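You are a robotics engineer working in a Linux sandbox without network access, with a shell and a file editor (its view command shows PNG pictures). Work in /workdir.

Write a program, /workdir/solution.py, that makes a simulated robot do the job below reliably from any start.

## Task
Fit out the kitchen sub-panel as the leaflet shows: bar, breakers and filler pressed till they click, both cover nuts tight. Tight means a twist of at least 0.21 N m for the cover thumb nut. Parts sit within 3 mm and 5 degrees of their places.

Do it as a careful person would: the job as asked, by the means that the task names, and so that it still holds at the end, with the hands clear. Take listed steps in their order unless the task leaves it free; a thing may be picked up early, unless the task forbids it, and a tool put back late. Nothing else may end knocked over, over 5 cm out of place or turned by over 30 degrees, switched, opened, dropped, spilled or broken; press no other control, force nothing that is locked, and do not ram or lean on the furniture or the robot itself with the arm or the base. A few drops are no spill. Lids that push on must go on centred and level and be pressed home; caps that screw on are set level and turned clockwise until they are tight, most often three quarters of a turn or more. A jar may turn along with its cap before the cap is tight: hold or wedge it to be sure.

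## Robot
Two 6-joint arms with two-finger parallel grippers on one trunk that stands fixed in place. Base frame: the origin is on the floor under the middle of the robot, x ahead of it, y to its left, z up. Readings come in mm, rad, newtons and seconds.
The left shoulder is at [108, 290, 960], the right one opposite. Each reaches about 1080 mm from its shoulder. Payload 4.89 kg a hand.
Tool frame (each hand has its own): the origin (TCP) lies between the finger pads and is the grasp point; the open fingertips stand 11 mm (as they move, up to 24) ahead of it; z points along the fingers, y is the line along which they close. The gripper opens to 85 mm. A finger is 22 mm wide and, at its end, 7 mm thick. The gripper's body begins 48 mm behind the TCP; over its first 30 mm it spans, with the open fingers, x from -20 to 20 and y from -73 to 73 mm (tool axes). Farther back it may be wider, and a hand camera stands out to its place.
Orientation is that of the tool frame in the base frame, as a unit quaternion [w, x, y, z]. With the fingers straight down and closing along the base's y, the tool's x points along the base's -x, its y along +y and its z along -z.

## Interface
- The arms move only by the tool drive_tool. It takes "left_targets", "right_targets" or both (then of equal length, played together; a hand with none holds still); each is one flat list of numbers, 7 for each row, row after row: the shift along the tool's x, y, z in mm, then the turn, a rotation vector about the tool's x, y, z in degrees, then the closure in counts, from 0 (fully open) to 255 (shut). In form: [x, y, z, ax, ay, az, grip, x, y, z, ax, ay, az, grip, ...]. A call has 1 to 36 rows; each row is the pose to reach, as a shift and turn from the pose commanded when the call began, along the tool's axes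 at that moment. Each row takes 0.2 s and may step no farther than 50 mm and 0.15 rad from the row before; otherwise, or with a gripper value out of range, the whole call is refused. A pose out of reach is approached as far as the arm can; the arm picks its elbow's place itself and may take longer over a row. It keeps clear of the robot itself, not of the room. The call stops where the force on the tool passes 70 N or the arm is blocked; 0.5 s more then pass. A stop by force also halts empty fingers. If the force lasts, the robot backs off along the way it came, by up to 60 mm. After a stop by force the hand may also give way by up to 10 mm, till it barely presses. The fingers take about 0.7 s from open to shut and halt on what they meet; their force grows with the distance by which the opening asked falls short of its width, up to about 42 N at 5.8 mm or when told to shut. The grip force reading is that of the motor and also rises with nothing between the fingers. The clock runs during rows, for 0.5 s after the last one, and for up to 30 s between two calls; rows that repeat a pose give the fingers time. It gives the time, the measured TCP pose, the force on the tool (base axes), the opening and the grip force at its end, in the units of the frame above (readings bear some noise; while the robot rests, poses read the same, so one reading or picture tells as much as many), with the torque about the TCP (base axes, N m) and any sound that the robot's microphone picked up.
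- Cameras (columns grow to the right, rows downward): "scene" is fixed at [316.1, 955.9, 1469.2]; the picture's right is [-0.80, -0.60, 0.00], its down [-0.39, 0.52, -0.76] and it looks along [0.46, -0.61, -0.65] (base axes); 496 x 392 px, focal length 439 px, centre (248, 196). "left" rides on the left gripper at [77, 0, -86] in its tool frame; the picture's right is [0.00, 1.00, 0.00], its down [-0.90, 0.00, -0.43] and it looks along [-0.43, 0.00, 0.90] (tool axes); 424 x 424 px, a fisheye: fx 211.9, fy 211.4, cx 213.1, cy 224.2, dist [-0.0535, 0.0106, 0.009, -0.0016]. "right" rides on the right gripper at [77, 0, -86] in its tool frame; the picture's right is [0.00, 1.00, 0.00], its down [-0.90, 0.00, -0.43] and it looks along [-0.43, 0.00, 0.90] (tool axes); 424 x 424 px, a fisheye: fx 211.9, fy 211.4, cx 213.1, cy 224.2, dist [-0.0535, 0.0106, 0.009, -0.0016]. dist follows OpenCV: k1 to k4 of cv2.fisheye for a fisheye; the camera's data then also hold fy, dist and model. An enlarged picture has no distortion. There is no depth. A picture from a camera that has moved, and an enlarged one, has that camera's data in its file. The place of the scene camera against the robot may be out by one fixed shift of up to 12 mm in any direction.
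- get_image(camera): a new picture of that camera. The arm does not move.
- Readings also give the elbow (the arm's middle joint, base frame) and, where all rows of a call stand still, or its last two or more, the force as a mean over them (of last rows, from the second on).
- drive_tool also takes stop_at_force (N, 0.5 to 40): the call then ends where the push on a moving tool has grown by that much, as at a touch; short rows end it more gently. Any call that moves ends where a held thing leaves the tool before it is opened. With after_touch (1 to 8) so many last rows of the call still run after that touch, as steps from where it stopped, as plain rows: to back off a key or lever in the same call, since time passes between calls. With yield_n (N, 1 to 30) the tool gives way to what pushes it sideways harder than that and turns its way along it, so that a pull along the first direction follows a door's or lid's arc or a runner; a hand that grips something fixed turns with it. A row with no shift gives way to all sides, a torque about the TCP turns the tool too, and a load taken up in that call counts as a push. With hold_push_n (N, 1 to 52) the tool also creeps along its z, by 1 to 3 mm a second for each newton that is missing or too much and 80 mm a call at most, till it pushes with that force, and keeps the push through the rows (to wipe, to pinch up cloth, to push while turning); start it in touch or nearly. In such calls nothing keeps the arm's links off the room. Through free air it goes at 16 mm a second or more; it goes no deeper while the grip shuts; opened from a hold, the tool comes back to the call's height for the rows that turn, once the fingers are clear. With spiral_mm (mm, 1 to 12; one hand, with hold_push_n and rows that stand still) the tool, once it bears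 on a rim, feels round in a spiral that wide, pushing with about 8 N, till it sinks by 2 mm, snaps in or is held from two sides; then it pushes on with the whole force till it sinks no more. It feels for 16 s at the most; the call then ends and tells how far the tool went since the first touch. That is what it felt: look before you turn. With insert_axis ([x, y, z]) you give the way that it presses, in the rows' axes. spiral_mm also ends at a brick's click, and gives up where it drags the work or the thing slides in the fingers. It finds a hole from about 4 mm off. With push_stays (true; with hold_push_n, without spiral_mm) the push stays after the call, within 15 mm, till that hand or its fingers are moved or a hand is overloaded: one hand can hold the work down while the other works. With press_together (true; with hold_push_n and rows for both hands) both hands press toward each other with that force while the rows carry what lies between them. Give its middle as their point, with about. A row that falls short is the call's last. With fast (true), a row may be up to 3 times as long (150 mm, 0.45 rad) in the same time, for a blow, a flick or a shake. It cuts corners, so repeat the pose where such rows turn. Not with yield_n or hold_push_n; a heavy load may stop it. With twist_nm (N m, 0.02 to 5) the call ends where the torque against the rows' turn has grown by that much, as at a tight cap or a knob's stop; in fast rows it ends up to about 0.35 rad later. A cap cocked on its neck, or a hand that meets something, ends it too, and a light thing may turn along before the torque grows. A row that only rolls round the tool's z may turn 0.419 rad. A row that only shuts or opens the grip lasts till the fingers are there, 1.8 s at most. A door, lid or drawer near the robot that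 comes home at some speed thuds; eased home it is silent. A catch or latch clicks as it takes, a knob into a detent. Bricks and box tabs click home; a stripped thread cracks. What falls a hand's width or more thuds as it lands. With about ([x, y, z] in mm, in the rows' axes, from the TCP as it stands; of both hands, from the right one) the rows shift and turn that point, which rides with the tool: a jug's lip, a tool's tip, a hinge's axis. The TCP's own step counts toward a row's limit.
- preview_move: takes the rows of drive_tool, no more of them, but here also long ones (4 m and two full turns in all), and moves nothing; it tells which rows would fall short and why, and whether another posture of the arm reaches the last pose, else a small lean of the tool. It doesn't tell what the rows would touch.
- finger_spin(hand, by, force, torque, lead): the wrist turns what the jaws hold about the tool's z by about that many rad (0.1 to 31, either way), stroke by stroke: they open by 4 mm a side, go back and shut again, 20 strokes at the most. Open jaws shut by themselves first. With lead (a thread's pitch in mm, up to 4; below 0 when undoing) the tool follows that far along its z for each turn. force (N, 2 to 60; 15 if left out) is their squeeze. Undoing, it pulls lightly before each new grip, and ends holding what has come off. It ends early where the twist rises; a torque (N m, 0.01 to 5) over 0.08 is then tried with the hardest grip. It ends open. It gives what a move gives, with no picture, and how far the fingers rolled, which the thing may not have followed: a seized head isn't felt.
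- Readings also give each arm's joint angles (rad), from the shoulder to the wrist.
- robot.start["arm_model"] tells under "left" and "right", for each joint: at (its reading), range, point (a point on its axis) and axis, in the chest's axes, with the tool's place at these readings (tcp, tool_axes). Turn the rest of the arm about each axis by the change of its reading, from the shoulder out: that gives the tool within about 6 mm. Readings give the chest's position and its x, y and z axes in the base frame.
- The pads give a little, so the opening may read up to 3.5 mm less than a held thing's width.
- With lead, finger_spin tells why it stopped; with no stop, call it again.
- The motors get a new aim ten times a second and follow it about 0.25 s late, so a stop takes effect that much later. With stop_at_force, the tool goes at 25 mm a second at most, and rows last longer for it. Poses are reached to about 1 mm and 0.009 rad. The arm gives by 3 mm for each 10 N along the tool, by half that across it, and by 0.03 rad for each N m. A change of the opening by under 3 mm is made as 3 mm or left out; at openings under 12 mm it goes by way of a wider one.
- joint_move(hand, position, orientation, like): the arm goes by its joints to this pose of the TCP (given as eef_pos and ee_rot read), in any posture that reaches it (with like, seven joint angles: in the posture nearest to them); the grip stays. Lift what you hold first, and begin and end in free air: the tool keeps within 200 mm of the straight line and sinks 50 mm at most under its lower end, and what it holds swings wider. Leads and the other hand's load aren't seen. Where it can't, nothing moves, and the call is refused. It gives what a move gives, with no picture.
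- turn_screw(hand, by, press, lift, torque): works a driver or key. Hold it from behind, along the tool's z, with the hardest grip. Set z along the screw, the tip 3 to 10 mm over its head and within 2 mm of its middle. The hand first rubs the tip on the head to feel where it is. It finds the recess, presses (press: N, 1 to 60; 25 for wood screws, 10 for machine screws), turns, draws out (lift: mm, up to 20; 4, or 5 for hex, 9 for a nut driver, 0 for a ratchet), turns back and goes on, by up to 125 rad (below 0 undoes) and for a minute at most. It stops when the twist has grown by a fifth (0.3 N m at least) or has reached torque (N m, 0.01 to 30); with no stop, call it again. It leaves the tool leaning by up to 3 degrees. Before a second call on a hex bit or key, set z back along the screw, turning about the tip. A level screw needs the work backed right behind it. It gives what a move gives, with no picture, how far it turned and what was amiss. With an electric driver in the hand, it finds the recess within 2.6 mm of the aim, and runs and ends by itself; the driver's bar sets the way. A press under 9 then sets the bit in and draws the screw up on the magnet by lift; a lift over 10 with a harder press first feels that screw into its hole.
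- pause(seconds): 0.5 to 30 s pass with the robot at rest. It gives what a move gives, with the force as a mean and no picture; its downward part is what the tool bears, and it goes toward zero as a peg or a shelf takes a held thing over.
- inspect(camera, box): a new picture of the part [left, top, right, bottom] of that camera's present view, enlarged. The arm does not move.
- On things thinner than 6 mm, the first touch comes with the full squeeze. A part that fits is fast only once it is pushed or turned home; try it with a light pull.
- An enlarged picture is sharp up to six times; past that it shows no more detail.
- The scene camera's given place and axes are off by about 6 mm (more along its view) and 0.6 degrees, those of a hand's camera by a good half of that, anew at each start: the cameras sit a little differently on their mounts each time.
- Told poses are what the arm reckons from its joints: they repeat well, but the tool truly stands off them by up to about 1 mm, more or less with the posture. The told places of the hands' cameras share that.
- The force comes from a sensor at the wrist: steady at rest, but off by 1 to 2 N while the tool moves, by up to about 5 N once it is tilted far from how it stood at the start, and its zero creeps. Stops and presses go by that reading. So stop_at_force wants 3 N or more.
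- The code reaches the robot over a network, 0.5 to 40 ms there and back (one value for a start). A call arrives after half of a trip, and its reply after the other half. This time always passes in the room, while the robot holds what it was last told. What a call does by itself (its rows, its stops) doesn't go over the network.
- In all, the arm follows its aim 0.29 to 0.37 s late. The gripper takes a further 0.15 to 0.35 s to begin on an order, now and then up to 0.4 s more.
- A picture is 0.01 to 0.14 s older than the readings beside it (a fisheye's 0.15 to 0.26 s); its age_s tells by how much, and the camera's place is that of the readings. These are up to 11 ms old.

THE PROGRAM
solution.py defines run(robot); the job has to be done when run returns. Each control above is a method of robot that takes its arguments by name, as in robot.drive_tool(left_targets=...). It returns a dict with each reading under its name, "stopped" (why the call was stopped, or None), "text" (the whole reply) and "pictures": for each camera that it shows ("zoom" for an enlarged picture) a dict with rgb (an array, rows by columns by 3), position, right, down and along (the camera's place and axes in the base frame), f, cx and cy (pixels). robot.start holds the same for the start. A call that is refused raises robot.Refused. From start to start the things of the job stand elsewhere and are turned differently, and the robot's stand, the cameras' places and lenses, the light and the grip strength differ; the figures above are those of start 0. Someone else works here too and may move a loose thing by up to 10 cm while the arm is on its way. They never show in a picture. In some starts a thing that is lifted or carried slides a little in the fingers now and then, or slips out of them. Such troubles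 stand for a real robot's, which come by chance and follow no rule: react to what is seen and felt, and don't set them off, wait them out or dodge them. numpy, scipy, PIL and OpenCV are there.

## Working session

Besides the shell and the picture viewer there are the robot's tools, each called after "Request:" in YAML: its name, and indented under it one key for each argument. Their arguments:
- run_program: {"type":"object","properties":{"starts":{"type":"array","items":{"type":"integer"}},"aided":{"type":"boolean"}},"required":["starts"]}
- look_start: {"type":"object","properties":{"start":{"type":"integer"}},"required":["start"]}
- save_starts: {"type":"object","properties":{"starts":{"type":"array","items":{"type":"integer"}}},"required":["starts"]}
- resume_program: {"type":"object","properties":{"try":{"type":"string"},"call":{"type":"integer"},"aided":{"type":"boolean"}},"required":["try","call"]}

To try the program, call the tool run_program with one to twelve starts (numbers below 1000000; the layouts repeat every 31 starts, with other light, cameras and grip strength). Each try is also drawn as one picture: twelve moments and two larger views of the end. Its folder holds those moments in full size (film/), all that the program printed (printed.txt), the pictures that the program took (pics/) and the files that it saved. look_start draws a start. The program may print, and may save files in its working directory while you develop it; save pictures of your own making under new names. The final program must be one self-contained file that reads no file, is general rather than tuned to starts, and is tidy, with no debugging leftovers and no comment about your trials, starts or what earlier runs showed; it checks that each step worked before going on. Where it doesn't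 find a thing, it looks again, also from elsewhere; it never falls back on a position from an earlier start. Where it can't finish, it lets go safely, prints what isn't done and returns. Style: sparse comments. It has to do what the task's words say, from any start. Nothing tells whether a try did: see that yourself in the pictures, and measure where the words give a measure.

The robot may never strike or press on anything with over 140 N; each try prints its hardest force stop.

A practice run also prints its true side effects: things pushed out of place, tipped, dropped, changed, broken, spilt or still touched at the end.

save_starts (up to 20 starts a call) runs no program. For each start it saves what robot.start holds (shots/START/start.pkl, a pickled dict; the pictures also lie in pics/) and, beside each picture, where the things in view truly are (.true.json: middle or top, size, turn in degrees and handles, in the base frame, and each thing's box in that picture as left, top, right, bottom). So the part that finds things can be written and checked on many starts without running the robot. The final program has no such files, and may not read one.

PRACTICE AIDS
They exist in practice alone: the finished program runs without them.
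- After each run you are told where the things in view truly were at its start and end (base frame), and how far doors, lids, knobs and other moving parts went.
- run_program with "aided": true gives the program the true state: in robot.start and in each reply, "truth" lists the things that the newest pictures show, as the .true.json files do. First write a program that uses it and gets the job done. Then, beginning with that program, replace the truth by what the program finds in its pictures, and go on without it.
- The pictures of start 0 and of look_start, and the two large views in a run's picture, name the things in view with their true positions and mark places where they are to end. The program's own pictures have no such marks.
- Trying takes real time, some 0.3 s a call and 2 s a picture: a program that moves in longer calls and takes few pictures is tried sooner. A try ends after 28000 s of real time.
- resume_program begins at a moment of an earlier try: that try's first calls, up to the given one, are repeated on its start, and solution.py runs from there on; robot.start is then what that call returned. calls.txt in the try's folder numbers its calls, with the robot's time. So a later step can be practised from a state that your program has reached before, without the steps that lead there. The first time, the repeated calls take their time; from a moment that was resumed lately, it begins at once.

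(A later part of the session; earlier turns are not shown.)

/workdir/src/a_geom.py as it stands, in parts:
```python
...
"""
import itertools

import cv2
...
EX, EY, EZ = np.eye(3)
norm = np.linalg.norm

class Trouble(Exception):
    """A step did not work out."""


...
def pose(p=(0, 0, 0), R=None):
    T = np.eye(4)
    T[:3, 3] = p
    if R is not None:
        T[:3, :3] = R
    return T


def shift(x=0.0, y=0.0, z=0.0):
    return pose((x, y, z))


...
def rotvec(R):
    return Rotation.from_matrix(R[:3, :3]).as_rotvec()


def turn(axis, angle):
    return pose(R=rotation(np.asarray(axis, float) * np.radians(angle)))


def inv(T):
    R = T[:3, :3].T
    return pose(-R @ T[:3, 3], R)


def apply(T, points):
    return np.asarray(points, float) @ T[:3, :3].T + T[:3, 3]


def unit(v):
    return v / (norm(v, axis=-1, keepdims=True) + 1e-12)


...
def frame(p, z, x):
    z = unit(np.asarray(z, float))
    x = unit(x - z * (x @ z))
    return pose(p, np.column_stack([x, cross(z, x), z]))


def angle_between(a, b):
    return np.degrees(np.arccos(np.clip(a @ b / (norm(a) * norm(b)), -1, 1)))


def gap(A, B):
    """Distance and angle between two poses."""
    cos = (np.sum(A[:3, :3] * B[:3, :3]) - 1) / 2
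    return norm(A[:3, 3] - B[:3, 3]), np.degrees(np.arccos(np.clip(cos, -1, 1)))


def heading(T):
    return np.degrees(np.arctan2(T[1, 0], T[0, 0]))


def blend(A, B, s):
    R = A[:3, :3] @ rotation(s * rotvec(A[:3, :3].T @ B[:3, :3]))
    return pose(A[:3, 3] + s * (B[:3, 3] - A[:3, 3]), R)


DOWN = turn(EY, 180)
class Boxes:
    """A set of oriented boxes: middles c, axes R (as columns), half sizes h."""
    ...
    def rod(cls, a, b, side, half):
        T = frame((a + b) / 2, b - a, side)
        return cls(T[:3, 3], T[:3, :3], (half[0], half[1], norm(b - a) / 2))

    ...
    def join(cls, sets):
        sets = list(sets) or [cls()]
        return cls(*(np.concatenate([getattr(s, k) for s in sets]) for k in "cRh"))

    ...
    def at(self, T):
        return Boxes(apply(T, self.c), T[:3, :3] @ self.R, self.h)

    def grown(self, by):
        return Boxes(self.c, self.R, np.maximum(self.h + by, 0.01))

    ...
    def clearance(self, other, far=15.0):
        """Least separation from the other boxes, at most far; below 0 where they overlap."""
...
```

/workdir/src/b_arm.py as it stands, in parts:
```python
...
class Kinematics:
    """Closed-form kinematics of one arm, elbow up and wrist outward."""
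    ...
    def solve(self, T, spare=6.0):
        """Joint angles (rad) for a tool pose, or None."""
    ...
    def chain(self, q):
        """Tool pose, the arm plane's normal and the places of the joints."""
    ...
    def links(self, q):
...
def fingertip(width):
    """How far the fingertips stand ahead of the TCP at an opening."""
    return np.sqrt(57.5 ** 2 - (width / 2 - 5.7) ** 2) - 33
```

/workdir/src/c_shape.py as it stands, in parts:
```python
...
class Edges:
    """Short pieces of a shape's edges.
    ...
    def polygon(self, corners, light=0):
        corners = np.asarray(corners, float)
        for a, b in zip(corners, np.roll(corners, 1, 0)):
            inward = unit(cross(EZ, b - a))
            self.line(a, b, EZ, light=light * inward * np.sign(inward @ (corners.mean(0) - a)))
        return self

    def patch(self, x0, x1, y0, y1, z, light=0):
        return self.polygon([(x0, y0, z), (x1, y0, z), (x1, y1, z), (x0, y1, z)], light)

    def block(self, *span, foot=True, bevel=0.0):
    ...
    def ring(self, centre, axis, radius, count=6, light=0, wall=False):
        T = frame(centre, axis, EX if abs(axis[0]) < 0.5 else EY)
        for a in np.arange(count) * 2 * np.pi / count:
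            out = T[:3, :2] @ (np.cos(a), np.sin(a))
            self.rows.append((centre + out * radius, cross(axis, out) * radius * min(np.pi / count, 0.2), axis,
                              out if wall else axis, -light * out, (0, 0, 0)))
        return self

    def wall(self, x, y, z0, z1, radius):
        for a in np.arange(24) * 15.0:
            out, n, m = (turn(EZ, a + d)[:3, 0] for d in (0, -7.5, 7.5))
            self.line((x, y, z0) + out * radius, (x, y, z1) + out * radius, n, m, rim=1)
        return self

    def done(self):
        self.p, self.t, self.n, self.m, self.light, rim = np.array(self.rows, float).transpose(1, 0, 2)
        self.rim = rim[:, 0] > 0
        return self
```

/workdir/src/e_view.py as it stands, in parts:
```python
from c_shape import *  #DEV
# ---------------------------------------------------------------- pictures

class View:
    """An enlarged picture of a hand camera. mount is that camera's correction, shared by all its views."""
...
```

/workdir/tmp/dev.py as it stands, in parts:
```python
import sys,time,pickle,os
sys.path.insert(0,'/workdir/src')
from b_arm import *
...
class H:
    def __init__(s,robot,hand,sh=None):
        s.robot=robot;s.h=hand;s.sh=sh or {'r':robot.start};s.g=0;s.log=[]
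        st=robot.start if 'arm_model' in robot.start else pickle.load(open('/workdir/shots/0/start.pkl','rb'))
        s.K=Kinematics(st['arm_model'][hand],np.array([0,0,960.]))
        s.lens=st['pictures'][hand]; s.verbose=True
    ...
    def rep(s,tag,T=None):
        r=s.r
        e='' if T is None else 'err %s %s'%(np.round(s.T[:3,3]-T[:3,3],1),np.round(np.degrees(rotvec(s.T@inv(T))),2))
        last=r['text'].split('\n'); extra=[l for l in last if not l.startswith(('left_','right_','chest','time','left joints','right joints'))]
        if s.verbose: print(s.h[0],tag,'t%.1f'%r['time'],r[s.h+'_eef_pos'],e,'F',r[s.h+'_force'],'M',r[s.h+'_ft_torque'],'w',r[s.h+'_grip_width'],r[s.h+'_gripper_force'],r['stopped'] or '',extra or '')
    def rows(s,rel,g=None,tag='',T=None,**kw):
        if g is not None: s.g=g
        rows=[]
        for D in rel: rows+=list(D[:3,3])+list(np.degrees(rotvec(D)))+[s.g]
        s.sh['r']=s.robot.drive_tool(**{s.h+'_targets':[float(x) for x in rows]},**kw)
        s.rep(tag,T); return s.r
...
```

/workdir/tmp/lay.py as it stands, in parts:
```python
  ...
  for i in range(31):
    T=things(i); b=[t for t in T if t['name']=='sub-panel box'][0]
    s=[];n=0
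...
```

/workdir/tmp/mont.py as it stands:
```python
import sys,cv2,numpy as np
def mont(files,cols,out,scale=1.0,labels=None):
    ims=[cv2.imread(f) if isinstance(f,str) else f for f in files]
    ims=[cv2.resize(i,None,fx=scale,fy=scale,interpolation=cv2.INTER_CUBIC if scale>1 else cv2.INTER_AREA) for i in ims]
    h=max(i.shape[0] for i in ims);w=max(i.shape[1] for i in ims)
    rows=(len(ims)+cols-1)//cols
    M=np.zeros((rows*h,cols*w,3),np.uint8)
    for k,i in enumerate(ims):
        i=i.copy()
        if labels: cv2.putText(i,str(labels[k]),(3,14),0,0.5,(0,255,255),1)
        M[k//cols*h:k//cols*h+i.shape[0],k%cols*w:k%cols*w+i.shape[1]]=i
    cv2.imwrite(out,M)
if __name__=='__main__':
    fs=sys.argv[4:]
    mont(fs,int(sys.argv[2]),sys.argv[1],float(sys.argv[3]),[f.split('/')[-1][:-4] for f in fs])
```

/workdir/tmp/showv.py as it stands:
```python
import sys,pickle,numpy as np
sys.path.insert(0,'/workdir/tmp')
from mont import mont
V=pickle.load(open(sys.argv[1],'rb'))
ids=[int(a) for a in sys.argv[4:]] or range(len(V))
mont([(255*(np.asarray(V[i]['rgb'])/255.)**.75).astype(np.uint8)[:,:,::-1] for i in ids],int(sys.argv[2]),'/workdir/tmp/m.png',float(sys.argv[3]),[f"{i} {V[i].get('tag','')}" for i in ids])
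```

View /workdir/tmp/m.png

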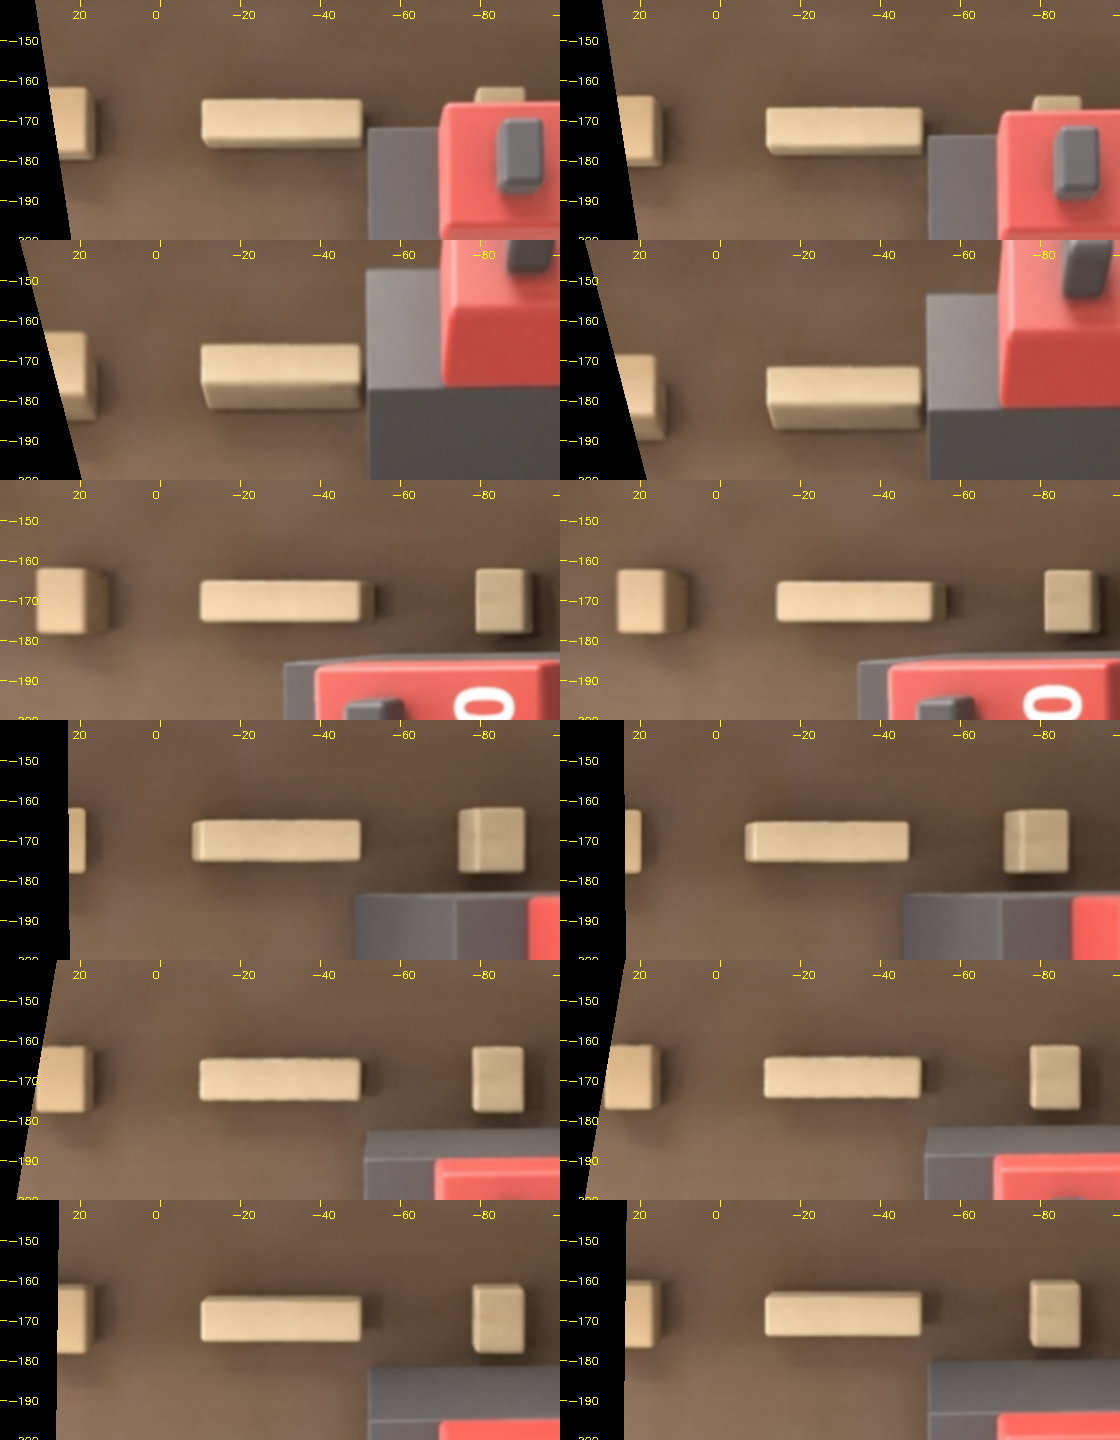

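```bash
cd /workdir
cat > src/d_parts.py <<'E'
from c_shape import *  #DEV
# ---------------------------------------------------------------- the parts
# A part's frame is the one it has when fitted: x to the back of the box, y to the left, z up from its foot.

PITCH = 25.4
LEAFLET = (("40", 0.5), ("GF", 2), ("20", 3), ("15", 4), ("GF", 5), ("20", 7), ("20", 8), ("15", 9))
FILLER_SLOT = 6
STUDS = ((45, 132), (45, -132))


def slot_y(slot):
    return (4.5 - slot) * PITCH


class Kind:
    """A sort of thing. pinches are (closing axis, box to pinch, width); rests are the faces it can lie on."""

    def __init__(self, name, spans, edges, paints=(), pinches=(), rests=(), colour=None):
        self.name, self.colour, self.pinches = name, colour, pinches
        self.solid, self.edges = Boxes.spans(spans), edges.done()
        corners = self.solid.corners()
        self.middle, self.radius = (corners.max(0) + corners.min(0)) / 2, norm(np.ptp(corners, axis=0)) / 2
        self.rests = [frame((0, 0, 0), up, EX if abs(up[0]) < 0.5 else EY).T for up in rests]
        spots = [(p, n, tone) for span, tone in paints for p, n in face_spots(span)
                 if not (np.abs(p + n - self.solid.c) < self.solid.h + 0.5).all(1).any()]
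        if spots:
            self.spots, self.normals, self.tones = (np.array(column) for column in zip(*spots))

    def resting(self, rest, yaw=0.0):
        """Its pose on the plane z = 0, with its middle over the origin."""
        T = turn(EZ, yaw) @ rest
        middle = apply(T, self.middle)
        return shift(-middle[0], -middle[1], -self.solid.at(T).corners()[:, 2].min()) @ T


def face_spots(span, spacing=13.0):
    s = np.reshape(span, (3, 2))
    grid = [lo + (hi - lo) * (np.arange(n) + 0.5) / n for lo, hi in s for n in [max(1, round((hi - lo) / spacing))]]
    for k, i in itertools.product(range(3), range(2)):
        for p in itertools.product(*(grid[j] if j != k else [s[k, i]] for j in range(3))):
            yield np.array(p), np.eye(3)[k] * (2 * i - 1)


BROWN, GREY, RED, GREEN, BLUE, WHITE, DARK = range(7)


def make_breaker(name, colour, half):
    body, cap = (-37, 37, -half, half, 0, 44), (-22, 22, -half, half, 44, 60)
    toggle = (4, 12, 6 - half, half - 6, 60, 69)
    edges = Edges(9).block(*body).block(*cap, bevel=1.5).block(*toggle, bevel=1.2)
    return Kind(name, [body, cap, toggle], edges, [(body, DARK), (cap, colour), (toggle, DARK)],
                [(0, cap, 44), (0, body, 74), (1, body, 2 * half)], [EZ, EY, -EY, EX, -EX], colour)


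def make_bar():
    body = (-6, 6, -65, 65, 0, 20)
    edges = Edges(12).block(*body)
    for side, k in itertools.product((-1, 1), range(10)):
        edges.ring(np.array([6 * side, (k - 4.5) * 12, 11.2]), side * EX, 2.86, 4, -1)
    middle = (-6, 6, -36, 36, 0, 20)
    return Kind("bar", [body], edges, [(body, GREY)], [(0, middle, 12), (2, middle, 20)], [EZ, EX, -EX, -EZ])


def make_filler():
    plug, flange = (-22.4, 22.4, -12.1, 12.1, 0, 9), (-27.2, 27.2, -12.1, 12.1, 9, 12)
    knob = (-8, 8, -12, 12, 12, 30)
    edges = Edges(8).block(*plug).block(*flange).block(*knob, bevel=1.5)
    return Kind("filler", [plug, flange, knob], edges, [(plug, GREY), (flange, GREY), (knob, GREY)],
                [(0, knob, 16), (1, (-8, 8, -12, 12, 0, 30), 24)], [EZ, EY, -EY])


def make_nut():
    edges = Edges().wall(0, 0, 4, 16, 13.5)
    edges.ring(16 * EZ, EZ, 13.4, 14, wall=True).ring(4 * EZ, -EZ, 13.4, 14, wall=True)
    edges.ring(16 * EZ, EZ, 3.2, 6, -1).ring(0 * EZ, -EZ, 8, 8, wall=True)
    spans = [(-13, 13, -4, 4, 4, 16), (-4, 4, -13, 13, 4, 16), (-9.6, 9.6, -9.6, 9.6, 4, 16), (-6, 6, -6, 6, 0, 4)]
    return Kind("nut", spans, edges, [], [(0, (-13, 13, -7, 7, 4, 16), 26.5)], [EZ, EY, -EZ])


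def make_cover():
    handle = (12.3, 26.3, -30, 30, 3, 28)
    edges = Edges(14).patch(-95, 95, -155, 155, 3).patch(-55.7, -9.8, -128, 128, 3)
    edges.patch(49, 75, -75, 75, 3, 1).block(*handle, bevel=1.5)
    for x, y in STUDS:
        edges.ring(np.array([x, y, 3]), EZ, 3.75, 8)
    spans = [handle, (-95, -55.7, -155, 155, 0, 3), (-9.8, 95, -155, 155, 0, 3),
             (-56, -9, 128, 155, 0, 3), (-56, -9, -155, -128, 0, 3)]
    return Kind("cover", spans, edges)


def make_box():
    edges = Edges(8)
    for name, slot in LEAFLET:
        half = (PITCH if name == "40" else PITCH / 2) - 0.9
        edges.patch(14, 31, slot_y(slot) - half, slot_y(slot) + half, 22.7, 1)
    for x, y in STUDS:
        edges.wall(x, y, 62, 73, 3)
        edges.polygon([(x + 8.1 * np.cos(a), y + 8.1 * np.sin(a), 58) for a in np.arange(6) * np.pi / 3], 1)
    edges.piece = 12
    holder = (46, 70, -72, 72, 3, 27)
    edges.block(*holder, foot=False).patch(51.4, 64.6, -65.5, 65.5, 27)
    spans = [(-95, -92, -155, 155, 0, 58), (92, 95, -155, 155, 0, 58), (-95, 95, 152, 155, 0, 58),
             (-95, 95, -155, -152, 0, 58), (-95, 95, -155, 155, 0, 3), (-78, 32, -130, 130, 0, 22), holder]
    spans += [(x - r, x + r, y - r, y + r, 0, top) for x, y in STUDS for r, top in ((6, 57), (2, 74))]
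    return Kind("box", spans, edges)


KINDS = {k.name: k for k in (make_breaker("40", GREEN, 24.9), make_breaker("GF", WHITE, 12.2),
                             make_breaker("20", RED, 12.2), make_breaker("15", BLUE, 12.2),
                             make_bar(), make_filler(), make_nut(), make_cover(), make_box())}

# What is fixed round the box, in its frame: board, table, wooden stops, whatever lies beside the board, leaflet.
BOARD = (-225.5, 309.5, -410, 410, -9, 0)
FIXTURES = Boxes.spans([BOARD, (-290, 420, -900, 700, -700, -9), (-175, -165, -50, -10, 0, 8),
                        (-178, -162, 19, 31, 0, 8), (-178, -162, -91, -79, 0, 8), (-60, 60, 156, 170, 0, 14),
                        (-60, 60, -170, -156, 0, 14), (-200, 120, -800, -404, -9, 32)]
                       ) + Boxes.rod(np.array([112, 0, 0]), np.array([305, 0, 265]), EY, (212, 4))


E
cat > src/f_hand.py <<'E'
from e_view import *  #DEV
# ---------------------------------------------------------------- the hands

class Link:
    """The robot and its newest readings."""

    def __init__(self, robot):
        self.robot, self.reply = robot, robot.start

    def call(self, control, **arguments):
        try:
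            self.reply = getattr(self.robot, control)(**arguments)
        except self.robot.Refused as refusal:
            raise Trouble(f"{control} was refused: {refusal}") from None
        trace(control, arguments, self.reply)  #DEV
        return self.reply


@functools.lru_cache(maxsize=None)
def jaws(width):
    """The two fingers in the tool frame, their ends first."""
    tip, y = fingertip(width), width / 2
    side = [(-11, 11, y, y + 7.5, tip - 5, tip), (-11, 11, y, y + 14, tip - 36, tip - 5),
            (-19.5, 19.5, max(y - 6, 0), y + 31, tip - 58, tip - 36), (-20, 20, 0, max(y + 31, 64), -112, tip - 58)]
    return Boxes.spans([(x0, x1, s * y0, s * y1, z0, z1) for x0, x1, y0, y1, z0, z1 in side for s in (-1, 1)])


class Hand:
    def __init__(self, link, name):
        self.link, self.name = link, name
        start = link.robot.start
        self.arm = Kinematics(start["arm_model"][name], np.array(start["chest position"]))
        self.lens = start["pictures"][name]
        self.camera = inv(self.T) @ View(self.lens, np.eye(4)).told
        self.mount = np.eye(4)
        self.palm = (Boxes.spans([(-40, 40, -40, 40, -160, -72), (0, 75, -20, 20, -135, -105)])
                     + Boxes.spans([(-20, 20, -20, 20, -30, 3)]).at(self.camera))
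        self.closure = 0
        self.load = Boxes()

    def reading(self, what):
        return self.link.reply[f"{self.name}_{what}"]

    @property
    def T(self):
        return pose(self.reading("eef_pos"), Rotation.from_quat(np.roll(self.reading("ee_rot"), -1)).as_matrix())

    @property
    def width(self):
        return self.reading("grip_width")

    def outfit(self, width=None):
        """Gripper, camera and load in the tool frame."""
        return jaws(int(np.clip(self.width if width is None else width, 0, 85))) + self.palm + self.load

    def room(self, T, obstacles, outfit=None, spare=6.0):
        """The clearance of hand and arm at a pose, -inf if it is out of reach."""
        q = self.arm.solve(T, spare)
        if q is None:
            return -np.inf
        return ((self.outfit() if outfit is None else outfit).at(T) + self.arm.links(q)).clearance(obstacles)

    # -- moving

    def play(self, poses, **options):
        """Runs rows through the poses. Returns why the call was stopped, if it was."""
        for first in range(0, len(poses), 36):
            here = inv(self.T)
            rows = [(*D[:3, 3], *np.degrees(rotvec(D)), self.closure) for D in (here @ T for T in poses[first:first + 36])]
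            reply = self.link.call("drive_tool", **{self.name + "_targets": np.ravel(rows).tolist()}, **options)
            if reply["stopped"]:
                return reply["stopped"]
        return None

    def line(self, T, step=30.0):
        A = self.T
        distance, angle = gap(A, T)
        count = int(max(distance / step, angle / step * 5)) + 1
        return [blend(A, T, (i + 1) / count) for i in range(count)]

    def glide(self, T, step=30.0):
        self.follow(self.line(T, step))

    def follow(self, poses):
        stopped = self.play(poses + poses[-1:] * 3)
        distance, angle = gap(self.T, poses[-1])
        if stopped or distance > 12 or angle > 5:
            raise Trouble(f"the {self.name} hand did not arrive: {stopped or 'out of reach'}")

    def settle(self, T, within=0.3):
        """Works off what is left between the hand and a pose."""
        for _ in range(8):
            distance, angle = gap(self.T, T)
            if distance < within and angle < within / 2:
                break
            self.follow(self.line(T))

    def raised(self, T, height):
        """Joint angles for the pose lifted to a height, drawn toward the shoulder as far as need be."""
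        inward = unit((self.arm.base - T[:3, 3]) * (1, 1, 0))
        for pull in range(0, 200, 15):
            q = self.arm.solve(pose(inward * pull + EZ * (height - T[2, 3])) @ T, 3)
            if q is not None:
                return q
        return None

    def sweep(self, qa, qb):
        A, B = self.arm.chain(qa)[0], self.arm.chain(qb)[0]
        count = int(max(gap(A, B)[0] / 42, gap(A, B)[1] / 7.2, abs(qb[5] - qa[5]) / 0.2)) + 1
        while True:
            qs = [qa + (qb - qa) * (i + 1) / count for i in range(count)]
            poses = [self.arm.chain(q)[0] for q in qs]
            if np.all(np.max([gap(a, b) for a, b in zip([A] + poses, poses)], 0) < (44, 7.6)):
                return list(zip(poses, qs))
            count += 1 + count // 8

    def travel(self, goal, obstacles):
        """Goes to a pose through free air, over the obstacles if need be."""
        here, outfit = self.T, self.outfit()
        ends = [self.arm.solve(T, -0.0) for T in (here, goal)]
        if ends[0] is None:
            ends[0] = self.raised(here, here[2, 3])
        if any(q is None for q in ends):
            raise Trouble("a pose is out of reach")
        margin = min(14, *(self.room(T, obstacles, outfit, 0) for T in (self.arm.chain(ends[0])[0], goal))) - 2
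        for lift in (None, 0, 40, 90, 150, 230):
            via = [] if lift is None else [self.raised(T, max(here[2, 3], goal[2, 3]) + lift) for T in (here, goal)]
            if any(q is None for q in via):
                continue
            stops, rows = [ends[0], *via, ends[1]], []
            for qa, qb in zip(stops, stops[1:]):
                leg = self.sweep(qa, qb)
                rows += leg + leg[-1:]
            if all((outfit.at(T) + self.arm.links(q)).clearance(obstacles) >= margin for T, q in rows):
                return self.follow([T for T, _ in rows[:-2]] + [goal])
        raise Trouble(f"no free way for the {self.name} hand")

    def grip(self, width):
        self.closure = int(np.clip((85.2 - width) * 3, 0, 255))
        self.play([self.T])

    # -- looking

    def snap(self, point, span):
        """An enlarged picture of what lies within span around a point."""
        lens, d = self.lens, apply(inv(self.T @ self.camera @ self.mount), point)
        off = np.arctan2(norm(d[:2]), d[2])
        radius = off * np.polyval([*lens["dist"][::-1], 1], off ** 2)
        size = np.array(lens["rgb"].shape[1::-1]) - 1
        half = np.clip(lens["f"] * np.arctan(span / 2 / norm(d)), size[0] / 12, size[0] / 2.3)
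        middle = np.clip((lens["cx"], lens["cy"]) + lens["f"] * radius * unit(d[:2]), half, size - half)
        reply = self.link.robot.inspect(camera=self.name, box=[*(middle - half).tolist(), *(middle + half).tolist()])
        keep(reply, self)  #DEV
        return View(reply["pictures"]["zoom"], self.mount, jaws(round(min(self.width, 85))).at(self.T).grown(1.5))

    def viewpoint(self, point, back, distance, obstacles, yaw=None):
        """A tool pose that puts the camera at a distance from a point, in the direction back. None if there is none."""
        wish = heading(self.T @ DOWN) if yaw is None else yaw
        for extra in (0, 30, -30, 60, -60, 90, -90, 130, -130, 180):
            T = frame((0, 0, 0), -back, -turn(EZ, wish + extra)[:3, 0]) @ turn(EY, 10)
            T[:3, 3] = point + distance * back - T[:3, :3] @ self.camera[:3, 3]
            if self.room(T, obstacles) > 14:
                return T
        return None


def direction(azimuth, slope):
    return (turn(EZ, azimuth) @ turn(EY, slope))[:3, 2]


E
python3 - <<'E'
import re
p='/workdir/src/a_geom.py';s=open(p).read()
s=s.replace("import itertools\n","import functools\nimport itertools\n")
s=s.replace("class Trouble(Exception):","import sys; sys.path.insert(0, '/workdir/tmp'); from hooks import trace, keep, note  #DEV\nclass Trouble(Exception):")
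open(p,'w').write(s)
p='/workdir/src/e_view.py';s=open(p).read()
s=s.replace("from c_shape import *  #DEV","from d_parts import *  #DEV")
open(p,'w').write(s)
E
cat > tmp/hooks.py <<'E'
import numpy as np, pickle, cv2, os
LOG=[]; VIEWS=[]; STATE={'tag':'', 'file':None,'echo':False}
def note(*a):
    s=' '.join(np.array2string(x,precision=2,suppress_small=True) if isinstance(x,np.ndarray) else ('%.2f'%x if isinstance(x,float) else str(x)) for x in a)
    if STATE['echo']: print(s)
    else:
        with open('trace.txt','a') as f: f.write(s+'\n')
N=[0]
def trace(control,args,r):
    N[0]+=1
    h='right' if 'right_targets' in args or args.get('hand')=='right' else 'left'
    rows=len(args.get(h+'_targets',[]))//7
    opts={k:v for k,v in args.items() if not k.endswith('targets')}
    extra=[l for l in r['text'].split('\n') if not l.startswith(('left_','right_','chest','time','left joints','right joints','stops so far','hardest'))]
    note('   #%d %s %s%d t%.0f'%(N[0],control[:5],h[0],rows,r['time']),opts or '',r[h+'_eef_pos'],'F',r[h+'_force'],'w',r[h+'_grip_width'],r[h+'_gripper_force'],'STOP '+str(r['stopped']) if r['stopped'] else '',extra or '')
def keep(reply,hand):
    N[0]+=1
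    z=dict(reply['pictures']['zoom']); z['png']=cv2.imencode('.png',np.asarray(z.pop('rgb'),np.uint8))[1]
    z.update(T=hand.T,w=hand.width,truth=reply.get('truth'),tag=STATE['tag'],n=N[0],mount=hand.mount.copy())
    with open('views.pkl','ab') as f: pickle.dump(z,f)
def load(path):
    out=[]
    with open(path,'rb') as f:
        while True:
            try: z=pickle.load(f)
            except EOFError: return out
            z['rgb']=cv2.imdecode(z.pop('png'),1); out.append(z)
E
cat > solution.py <<'E'
import sys; sys.path.insert(0,'/workdir/src')
from f_hand import *
import hooks, time
def run(robot):
    link=Link(robot); L,R=Hand(link,'left'),Hand(link,'right')
    b=[t for t in robot.start['truth'] if t['name']=='sub-panel box'][0]
    B=shift(b['centre'][0]+1,b['centre'][1],753.2)@turn(EZ,b['yaw']+90)
    obs=(FIXTURES+Boxes.spans([(-260,200,-420,420,0,80)])).at(B)
    R.travel(shift(480,-480,1100)@DOWN,obs)
    hooks.STATE['tag']='wide'
    L.travel(shift(600,330,1130)@turn(EY,-15)@DOWN,obs); L.snap(np.array([850,330,770.]),900)
    def look(P,az,sl,d,span,yaw=None):
        T=L.viewpoint(P,direction(az,sl),d,obs,yaw)
        if T is None: print('no view',P.round(),az,sl); return
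        L.travel(T,obs); L.snap(P,span)
    hooks.STATE['tag']='cal'
    for y,az,sl,d,yaw in [(0,180,25,400,0),(70,110,30,260,-80),(-70,150,25,250,-90),(-70,-140,30,260,70),(70,-120,20,240,90),(0,180,10,250,0)]:
        look(apply(B,(30,y,35)),az,sl,d,380 if d>300 else 220,yaw)
    hooks.STATE['tag']='survey'
    def around(P,span,d=320,n=3):
        opts=[]
        for sl,az in [(0,0)]+list(itertools.product((18,35,50),range(0,360,30))):
            T=L.viewpoint(P,direction(az,sl),d,obs)
            if T is not None: opts.append((direction(az,sl),sl))
        best=max(itertools.combinations(opts,n),key=lambda c:min(angle_between(a[0],b[0]) for a,b in itertools.combinations(c,2))-.4*sum(max(0,o[1]-25) for o in c))
        for back,sl in best:
            L.travel(L.viewpoint(P,back,d,obs),obs); L.snap(P,span)
    for x,y in [(-165,110),(-165,-40),(-165,-190),(-165,-330),(-20,-290),(110,-290)]:
        around(apply(B,(x,y,20)),270)
    hooks.STATE['tag']='cover'
    around(apply(B,(-46,293,15)),380,380,2)
    print('time',link.reply['time'])
E
cd src; python3 -c "
from f_hand import *
for k in KINDS.values(): print(k.name,len(k.edges.p),len(getattr(k,'spots',[])),k.middle,k.radius)
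k=KINDS['20']
for r in k.rests: print(k.resting(r).round(1)[2])"
```

```text
40 152 129 [ 0.   0.  34.5] 56.38492706388827
GF 116 85 [ 0.   0.  34.5] 52.03931206309323
20 116 85 [ 0.   0.  34.5] 52.03931206309323
15 116 85 [ 0.   0.  34.5] 52.03931206309323
bar 136 64 [ 0.  0. 10.] 66.03786792439622
filler 112 40 [ 0.  0. 15.] 33.33541660156657
nut 90 0 [0. 0. 8.] 20.049937655763422
cover 184 0 [ 0.  0. 14.] 182.33485678827293
box 206 0 [ 0.  0. 37.] 185.52358340653083
[0. 0. 1. 0.]
[ 0.   1.   0.  12.2]
[ 0.  -1.   0.  12.2]
[ 1.  0.  0. 37.]
[-1.  0.  0. 37.]
```

Request:
run_program:
  starts: [0,22]
  aided: true

```text
start 0: the program ran to its end; ended at 130 s after 57 calls; force stops 0; side effects: none; picture: runs/011_start0/film.png
truly, at the start (base frame, mm): sub-panel box middle [857.0, 359.0, 791.0], turned -90.0 degrees; sub-panel cover middle [812.0, 653.0, 780.0], turned 0.0 degrees; forty amp breaker middle [804.0, 5.0, 788.0], turned -90.0 degrees; ground fault breaker middle [713.0, 171.0, 766.0], turned 26.0 degrees; twenty amp breaker middle [661.0, 272.0, 788.0], turned 0.0 degrees; fifteen amp breaker middle [805.0, 80.0, 788.0], turned -90.0 degrees; ground fault breaker middle [805.0, 160.0, 788.0], turned -90.0 degrees; twenty amp breaker middle [629.0, 178.0, 766.0], turned 180.0 degrees; twenty amp breaker middle [699.0, -17.0, 788.0], turned -90.0 degrees; fifteen amp breaker middle [713.0, 44.0, 766.0], turned 46.0 degrees; neutral bar middle [684.0, 448.0, 760.0], turned -5.0 degrees; cover thumb nut middle [1009.0, 110.0, 762.0], turned 177.0 degrees; filler plate middle [693.0, 521.0, 769.0], turned -90.0 degrees; cover thumb nut middle [909.0, 4.0, 762.0], turned -90.0 degrees; folded orange t-shirt middle [804.0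, -231.0, 774.0], turned -89.0 degrees; folded orange t-shirt middle [813.0, -229.0, 754.0], turned -91.0 degrees
truly, at the end (base frame, mm): sub-panel box middle [857.0, 359.0, 791.0], turned -90.0 degrees; sub-panel cover middle [812.0, 653.0, 780.0], turned 0.0 degrees; forty amp breaker middle [804.0, 5.0, 788.0], turned -90.0 degrees; ground fault breaker middle [713.0, 171.0, 766.0], turned 26.0 degrees; twenty amp breaker middle [661.0, 272.0, 788.0], turned 0.0 degrees; fifteen amp breaker middle [805.0, 80.0, 788.0], turned -90.0 degrees; ground fault breaker middle [805.0, 160.0, 788.0], turned -90.0 degrees; twenty amp breaker middle [629.0, 178.0, 766.0], turned 180.0 degrees; twenty amp breaker middle [699.0, -17.0, 788.0], turned -90.0 degrees; fifteen amp breaker middle [713.0, 44.0, 766.0], turned 46.0 degrees; neutral bar middle [684.0, 448.0, 760.0], turned -5.0 degrees; cover thumb nut middle [1009.0, 110.0, 762.0], turned 177.0 degrees; filler plate middle [693.0, 521.0, 769.0], turned -90.0 degrees; cover thumb nut middle [909.0, 4.0, 762.0], turned -90.0 degrees; panel layout board middle [899.0, 359.0, 755.0], turned -90.0 degrees; sub-panel leaflet middle [1063.0, 358.0, 887.0], turned -90.0 degrees
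time 130.3

start 22: the program ran to its end; ended at 175 s after 62 calls; force stops 0; side effects: none; picture: runs/011_start22/film.png
truly, at the start (base frame, mm): sub-panel box middle [846.0, 346.0, 791.0], turned -90.0 degrees; sub-panel cover middle [799.0, 639.0, 780.0], turned 0.0 degrees; forty amp breaker middle [795.0, -9.0, 788.0], turned -90.0 degrees; ground fault breaker middle [648.0, 231.0, 766.0], turned -117.0 degrees; twenty amp breaker middle [691.0, 26.0, 788.0], turned -90.0 degrees; fifteen amp breaker middle [796.0, 66.0, 788.0], turned -90.0 degrees; ground fault breaker middle [998.0, 5.0, 766.0], turned 2.0 degrees; twenty amp breaker middle [691.0, 83.0, 788.0], turned -90.0 degrees; twenty amp breaker middle [690.0, -32.0, 788.0], turned -90.0 degrees; fifteen amp breaker middle [901.0, 131.0, 788.0], turned -90.0 degrees; neutral bar middle [647.0, 374.0, 760.0], turned 71.0 degrees; cover thumb nut middle [677.0, 128.0, 762.0], turned 106.0 degrees; filler plate middle [653.0, 469.0, 766.0], turned 153.0 degrees; cover thumb nut middle [606.0, 21.0, 758.0], turned -59.0 degrees; panel layout board middle [888.0, 346.0, 755.0], turned -90.0 degrees; folded orange t-shirt middle [804.0, -231.0, 774.0], turned -89.0 degrees
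truly, at the end (base frame, mm): sub-panel box middle [846.0, 346.0, 791.0], turned -90.0 degrees; sub-panel cover middle [799.0, 639.0, 780.0], turned 0.0 degrees; forty amp breaker middle [795.0, -9.0, 788.0], turned -90.0 degrees; ground fault breaker middle [648.0, 231.0, 766.0], turned -117.0 degrees; twenty amp breaker middle [691.0, 26.0, 788.0], turned -90.0 degrees; fifteen amp breaker middle [796.0, 66.0, 788.0], turned -90.0 degrees; ground fault breaker middle [998.0, 5.0, 766.0], turned 2.0 degrees; twenty amp breaker middle [691.0, 83.0, 788.0], turned -90.0 degrees; twenty amp breaker middle [690.0, -32.0, 788.0], turned -90.0 degrees; fifteen amp breaker middle [901.0, 131.0, 788.0], turned -90.0 degrees; neutral bar middle [647.0, 374.0, 760.0], turned 71.0 degrees; cover thumb nut middle [677.0, 128.0, 762.0], turned 106.0 degrees; filler plate middle [653.0, 469.0, 766.0], turned 153.0 degrees; cover thumb nut middle [606.0, 21.0, 758.0], turned -59.0 degrees; panel layout board middle [888.0, 346.0, 755.0], turned -90.0 degrees; sub-panel leaflet middle [1051.0, 346.0, 887.0], turned -90.0 degrees
time 175.0
```

```bash
cd /workdir; cat > tmp/showv.py <<'E'
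import sys,pickle,numpy as np
sys.path.insert(0,'/workdir/tmp')
from mont import mont
import hooks
V=hooks.load(sys.argv[1])
ids=[int(a) for a in sys.argv[4:]] or range(len(V))
mont([(255*(np.asarray(V[i]['rgb'])/255.)**.75).astype(np.uint8)[:,:,::-1] for i in ids],int(sys.argv[2]),'/workdir/tmp/m.png',float(sys.argv[3]),[f"{i} {V[i].get('tag','')}" for i in ids])
E
python3 tmp/showv.py runs/011_start22/views.pkl 7 .6; cut -c1-150 runs/011_start22/trace.txt | head -40
```

```text
   #1 drive r16 t4  [479.8, -479.9, 1100.7] F [0.4, 0.4, -0.7] w 85.00 0.10  
   #2 drive l7 t6  [600.0, 329.6, 1130.5] F [-0.1, 0.4, -0.2] w 85.00 0.10  
   #4 drive l8 t8  [804.0, 346.0, 1087.9] F [-0.4, 0.4, 0.2] w 85.00 0.10  
   #6 drive l15 t12  [856.0, 439.7, 958.7] F [-0.1, -0.4, 0.4] w 85.00 0.00  
   #8 drive l8 t14  [816.7, 249.0, 937.3] F [0.2, 0.5, -0.2] w 85.00 0.00  
   #10 drive l26 t20  [826.2, 278.1, 954.0] F [-0.1, 0.5, -0.1] w 85.00 0.10  
   #12 drive l7 t22  [849.9, 431.0, 939.1] F [0.4, -0.2, -0.1] w 85.00 0.20  
   #14 drive l16 t26  [909.4, 347.3, 948.1] F [0.1, 0.0, 0.1] w 85.00 0.00  
   #16 drive l24 t32  [721.4, 640.1, 907.4] F [-0.6, 0.0, -0.5] w 85.00 0.10  
   #18 drive l24 t37  [545.4, 485.3, 957.4] F [0.1, 1.5, -0.7] w 85.00 0.00  
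   #20 drive l20 t42  [783.3, 354.8, 953.7] F [0.2, 1.4, -0.3] w 85.00 0.00  
   #22 drive l16 t46  [718.1, 487.9, 910.2] F [-0.8, -0.2, -0.6] w 85.00 0.00  
   #24 drive l36 t54  [578.5, 256.7, 927.5] F [0.1, 1.6, -0.5] w 85.00 0.00  
   #25 drive l10 t57  [517.9, 246.8, 923.0] F [0.4, 2.5, -0.7] w 85.00 0.10  
   #27 drive l24 t62  [718.2, 123.2, 909.7] F [0.6, 2.7, -0.3] w 85.00 0.10  
   #29 drive l36 t70  [757.7, 237.8, 927.9] F [-0.4, 0.0, -0.1] w 85.00 0.10  
   #30 drive l11 t73  [784.1, 263.4, 948.5] F [-0.8, 0.1, -0.1] w 85.00 0.10  
   #32 drive l23 t78  [560.7, 295.8, 911.6] F [-0.5, 1.7, -0.5] w 85.00 0.00  
   #34 drive l24 t84  [687.0, 24.4, 962.3] F [0.2, 2.2, -0.4] w 85.00 0.20  
   #36 drive l6 t86  [690.5, -62.7, 990.2] F [0.4, 1.7, -0.2] w 85.00 0.10  
   #38 drive l16 t90  [784.8, 130.2, 944.5] F [-0.5, -0.2, -0.4] w 85.00 0.00  
   #40 drive l36 t98  [686.2, 39.1, 917.9] F [-0.3, 0.2, -0.3] w 85.00 0.10  
   #41 drive l24 t103  [489.3, 76.9, 884.5] F [-0.6, 2.6, -0.7] w 85.00 0.20  
   #43 drive l26 t109  [828.2, 84.9, 1001.9] F [-0.1, -0.1, -0.2] w 85.00 0.10  
   #45 drive l15 t113  [641.5, 96.3, 904.2] F [-0.2, 2.4, -0.7] w 85.00 0.00  
   #47 drive l24 t118  [718.7, -123.5, 869.6] F [0.6, 4.3, -1.0] w 85.00 0.00  
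   #49 drive l16 t122  [896.9, 62.9, 996.6] F [0.0, 0.5, 0.1] w 85.00 0.00  
   #51 drive l36 t130  [910.4, 173.6, 917.2] F [-0.3, -0.1, -0.1] w 85.00 0.00  
   #52 drive l19 t134  [896.8, 229.1, 911.9] F [-0.8, 0.6, -0.5] w 85.00 0.10  
   #54 drive l36 t142  [836.5, 93.5, 891.2] F [0.3, 1.1, -0.4] w 85.00 0.10  
   #55 drive l28 t149  [748.6, 47.5, 870.0] F [0.4, 3.5, -0.8] w 85.00 0.10  
   #57 drive l36 t157  [800.9, 508.9, 896.4] F [-0.3, 0.4, 0.3] w 85.00 0.00  
   #58 drive l30 t164  [637.3, 801.6, 940.9] F [-0.4, 0.9, -0.4] w 85.00 0.00  
   #60 drive l36 t171  [794.8, 548.4, 896.3] F [0.2, 0.8, -0.1] w 85.00 0.20  
   #61 drive l15 t175  [856.7, 420.3, 949.0] F [0.9, 2.7, -0.3] w 85.00 0.20  
```

View /workdir/tmp/m.png

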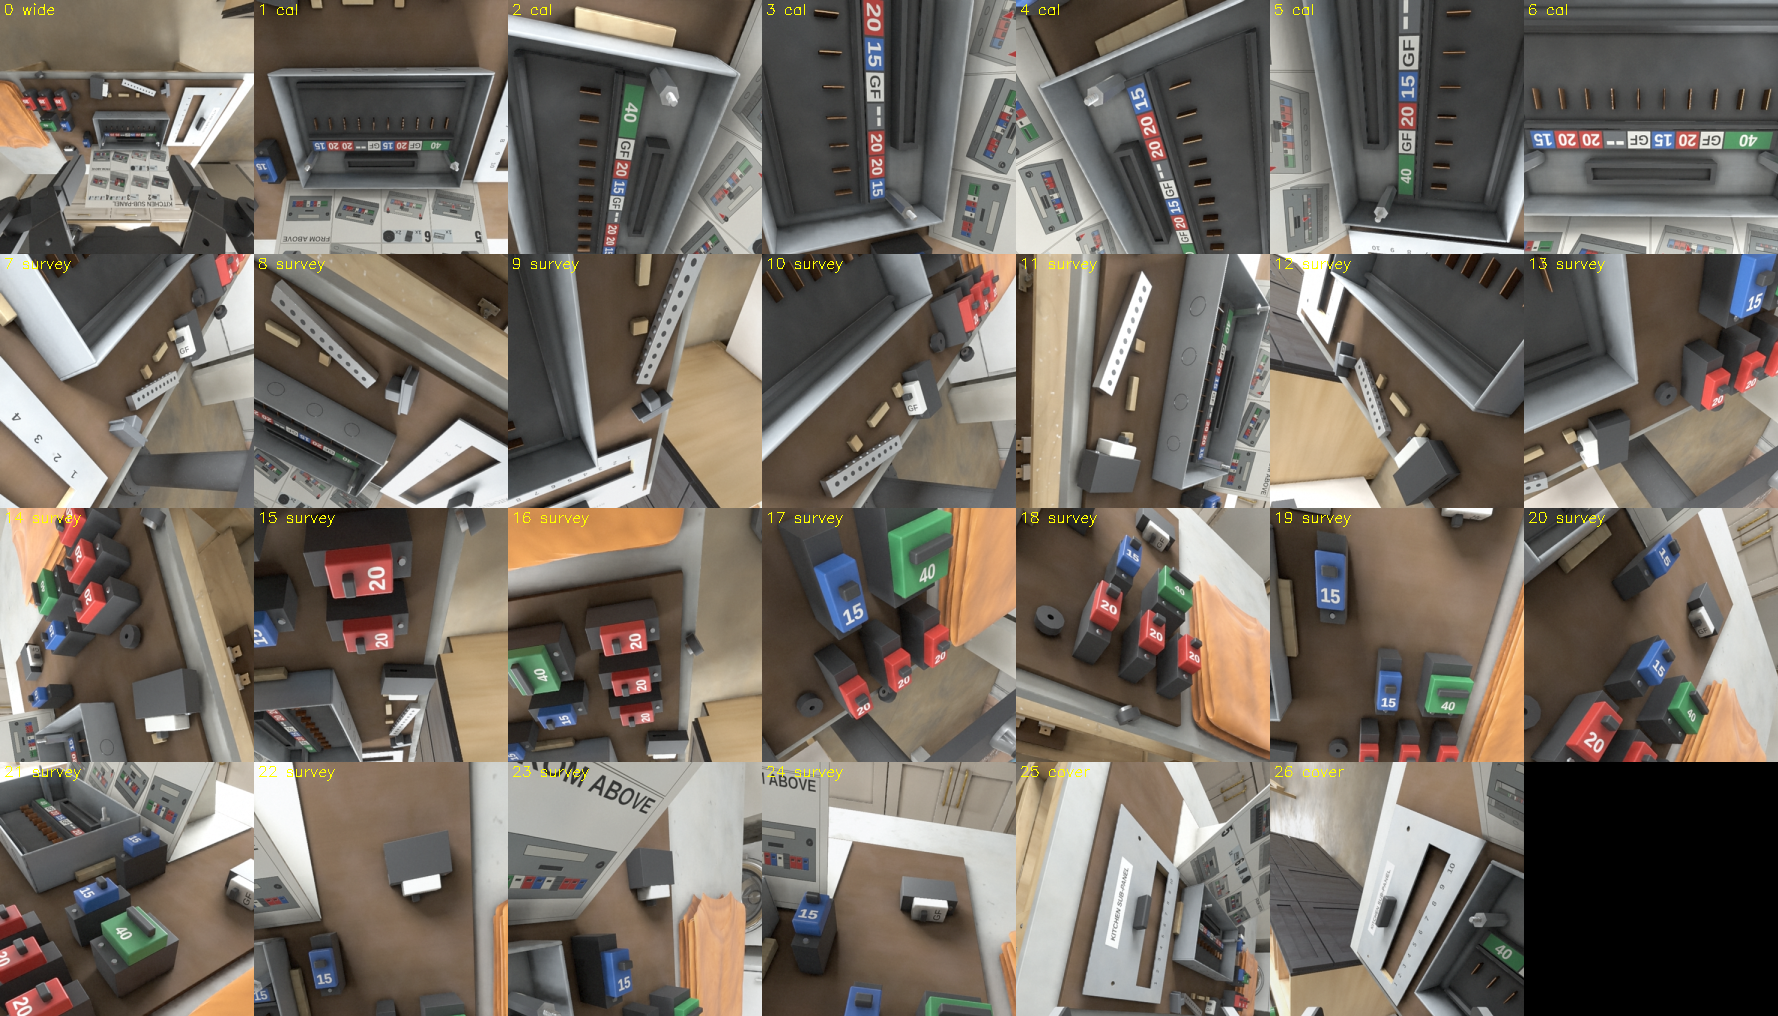

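```bash
cd /workdir; python3 - <<'E'
s=open('solution.py').read()
s=s.replace("itertools.product((18,35,50),range(0,360,30))","itertools.product((14,26,38,50),range(0,360,30))").replace("-.4*sum(max(0,o[1]-25) for o in c)","-.8*sum(max(0,o[1]-26) for o in c)")
s=s.replace("T=L.viewpoint(P,direction(az,sl),d,obs)\n            if","T=L.viewpoint(P,direction(az,sl),d,obs,0)\n            if").replace("L.viewpoint(P,back,d,obs),obs","L.viewpoint(P,back,d,obs,0),obs")
s=s.replace("L.snap(np.array([850,330,770.]),900)","L.snap(np.array([850,330,770.]),600)").replace("shift(600,330,1130)@turn(EY,-15)@DOWN","shift(740,330,1100)@turn(EY,-20)@DOWN")
open('solution.py','w').write(s)
E
```

```text
(no output)
```

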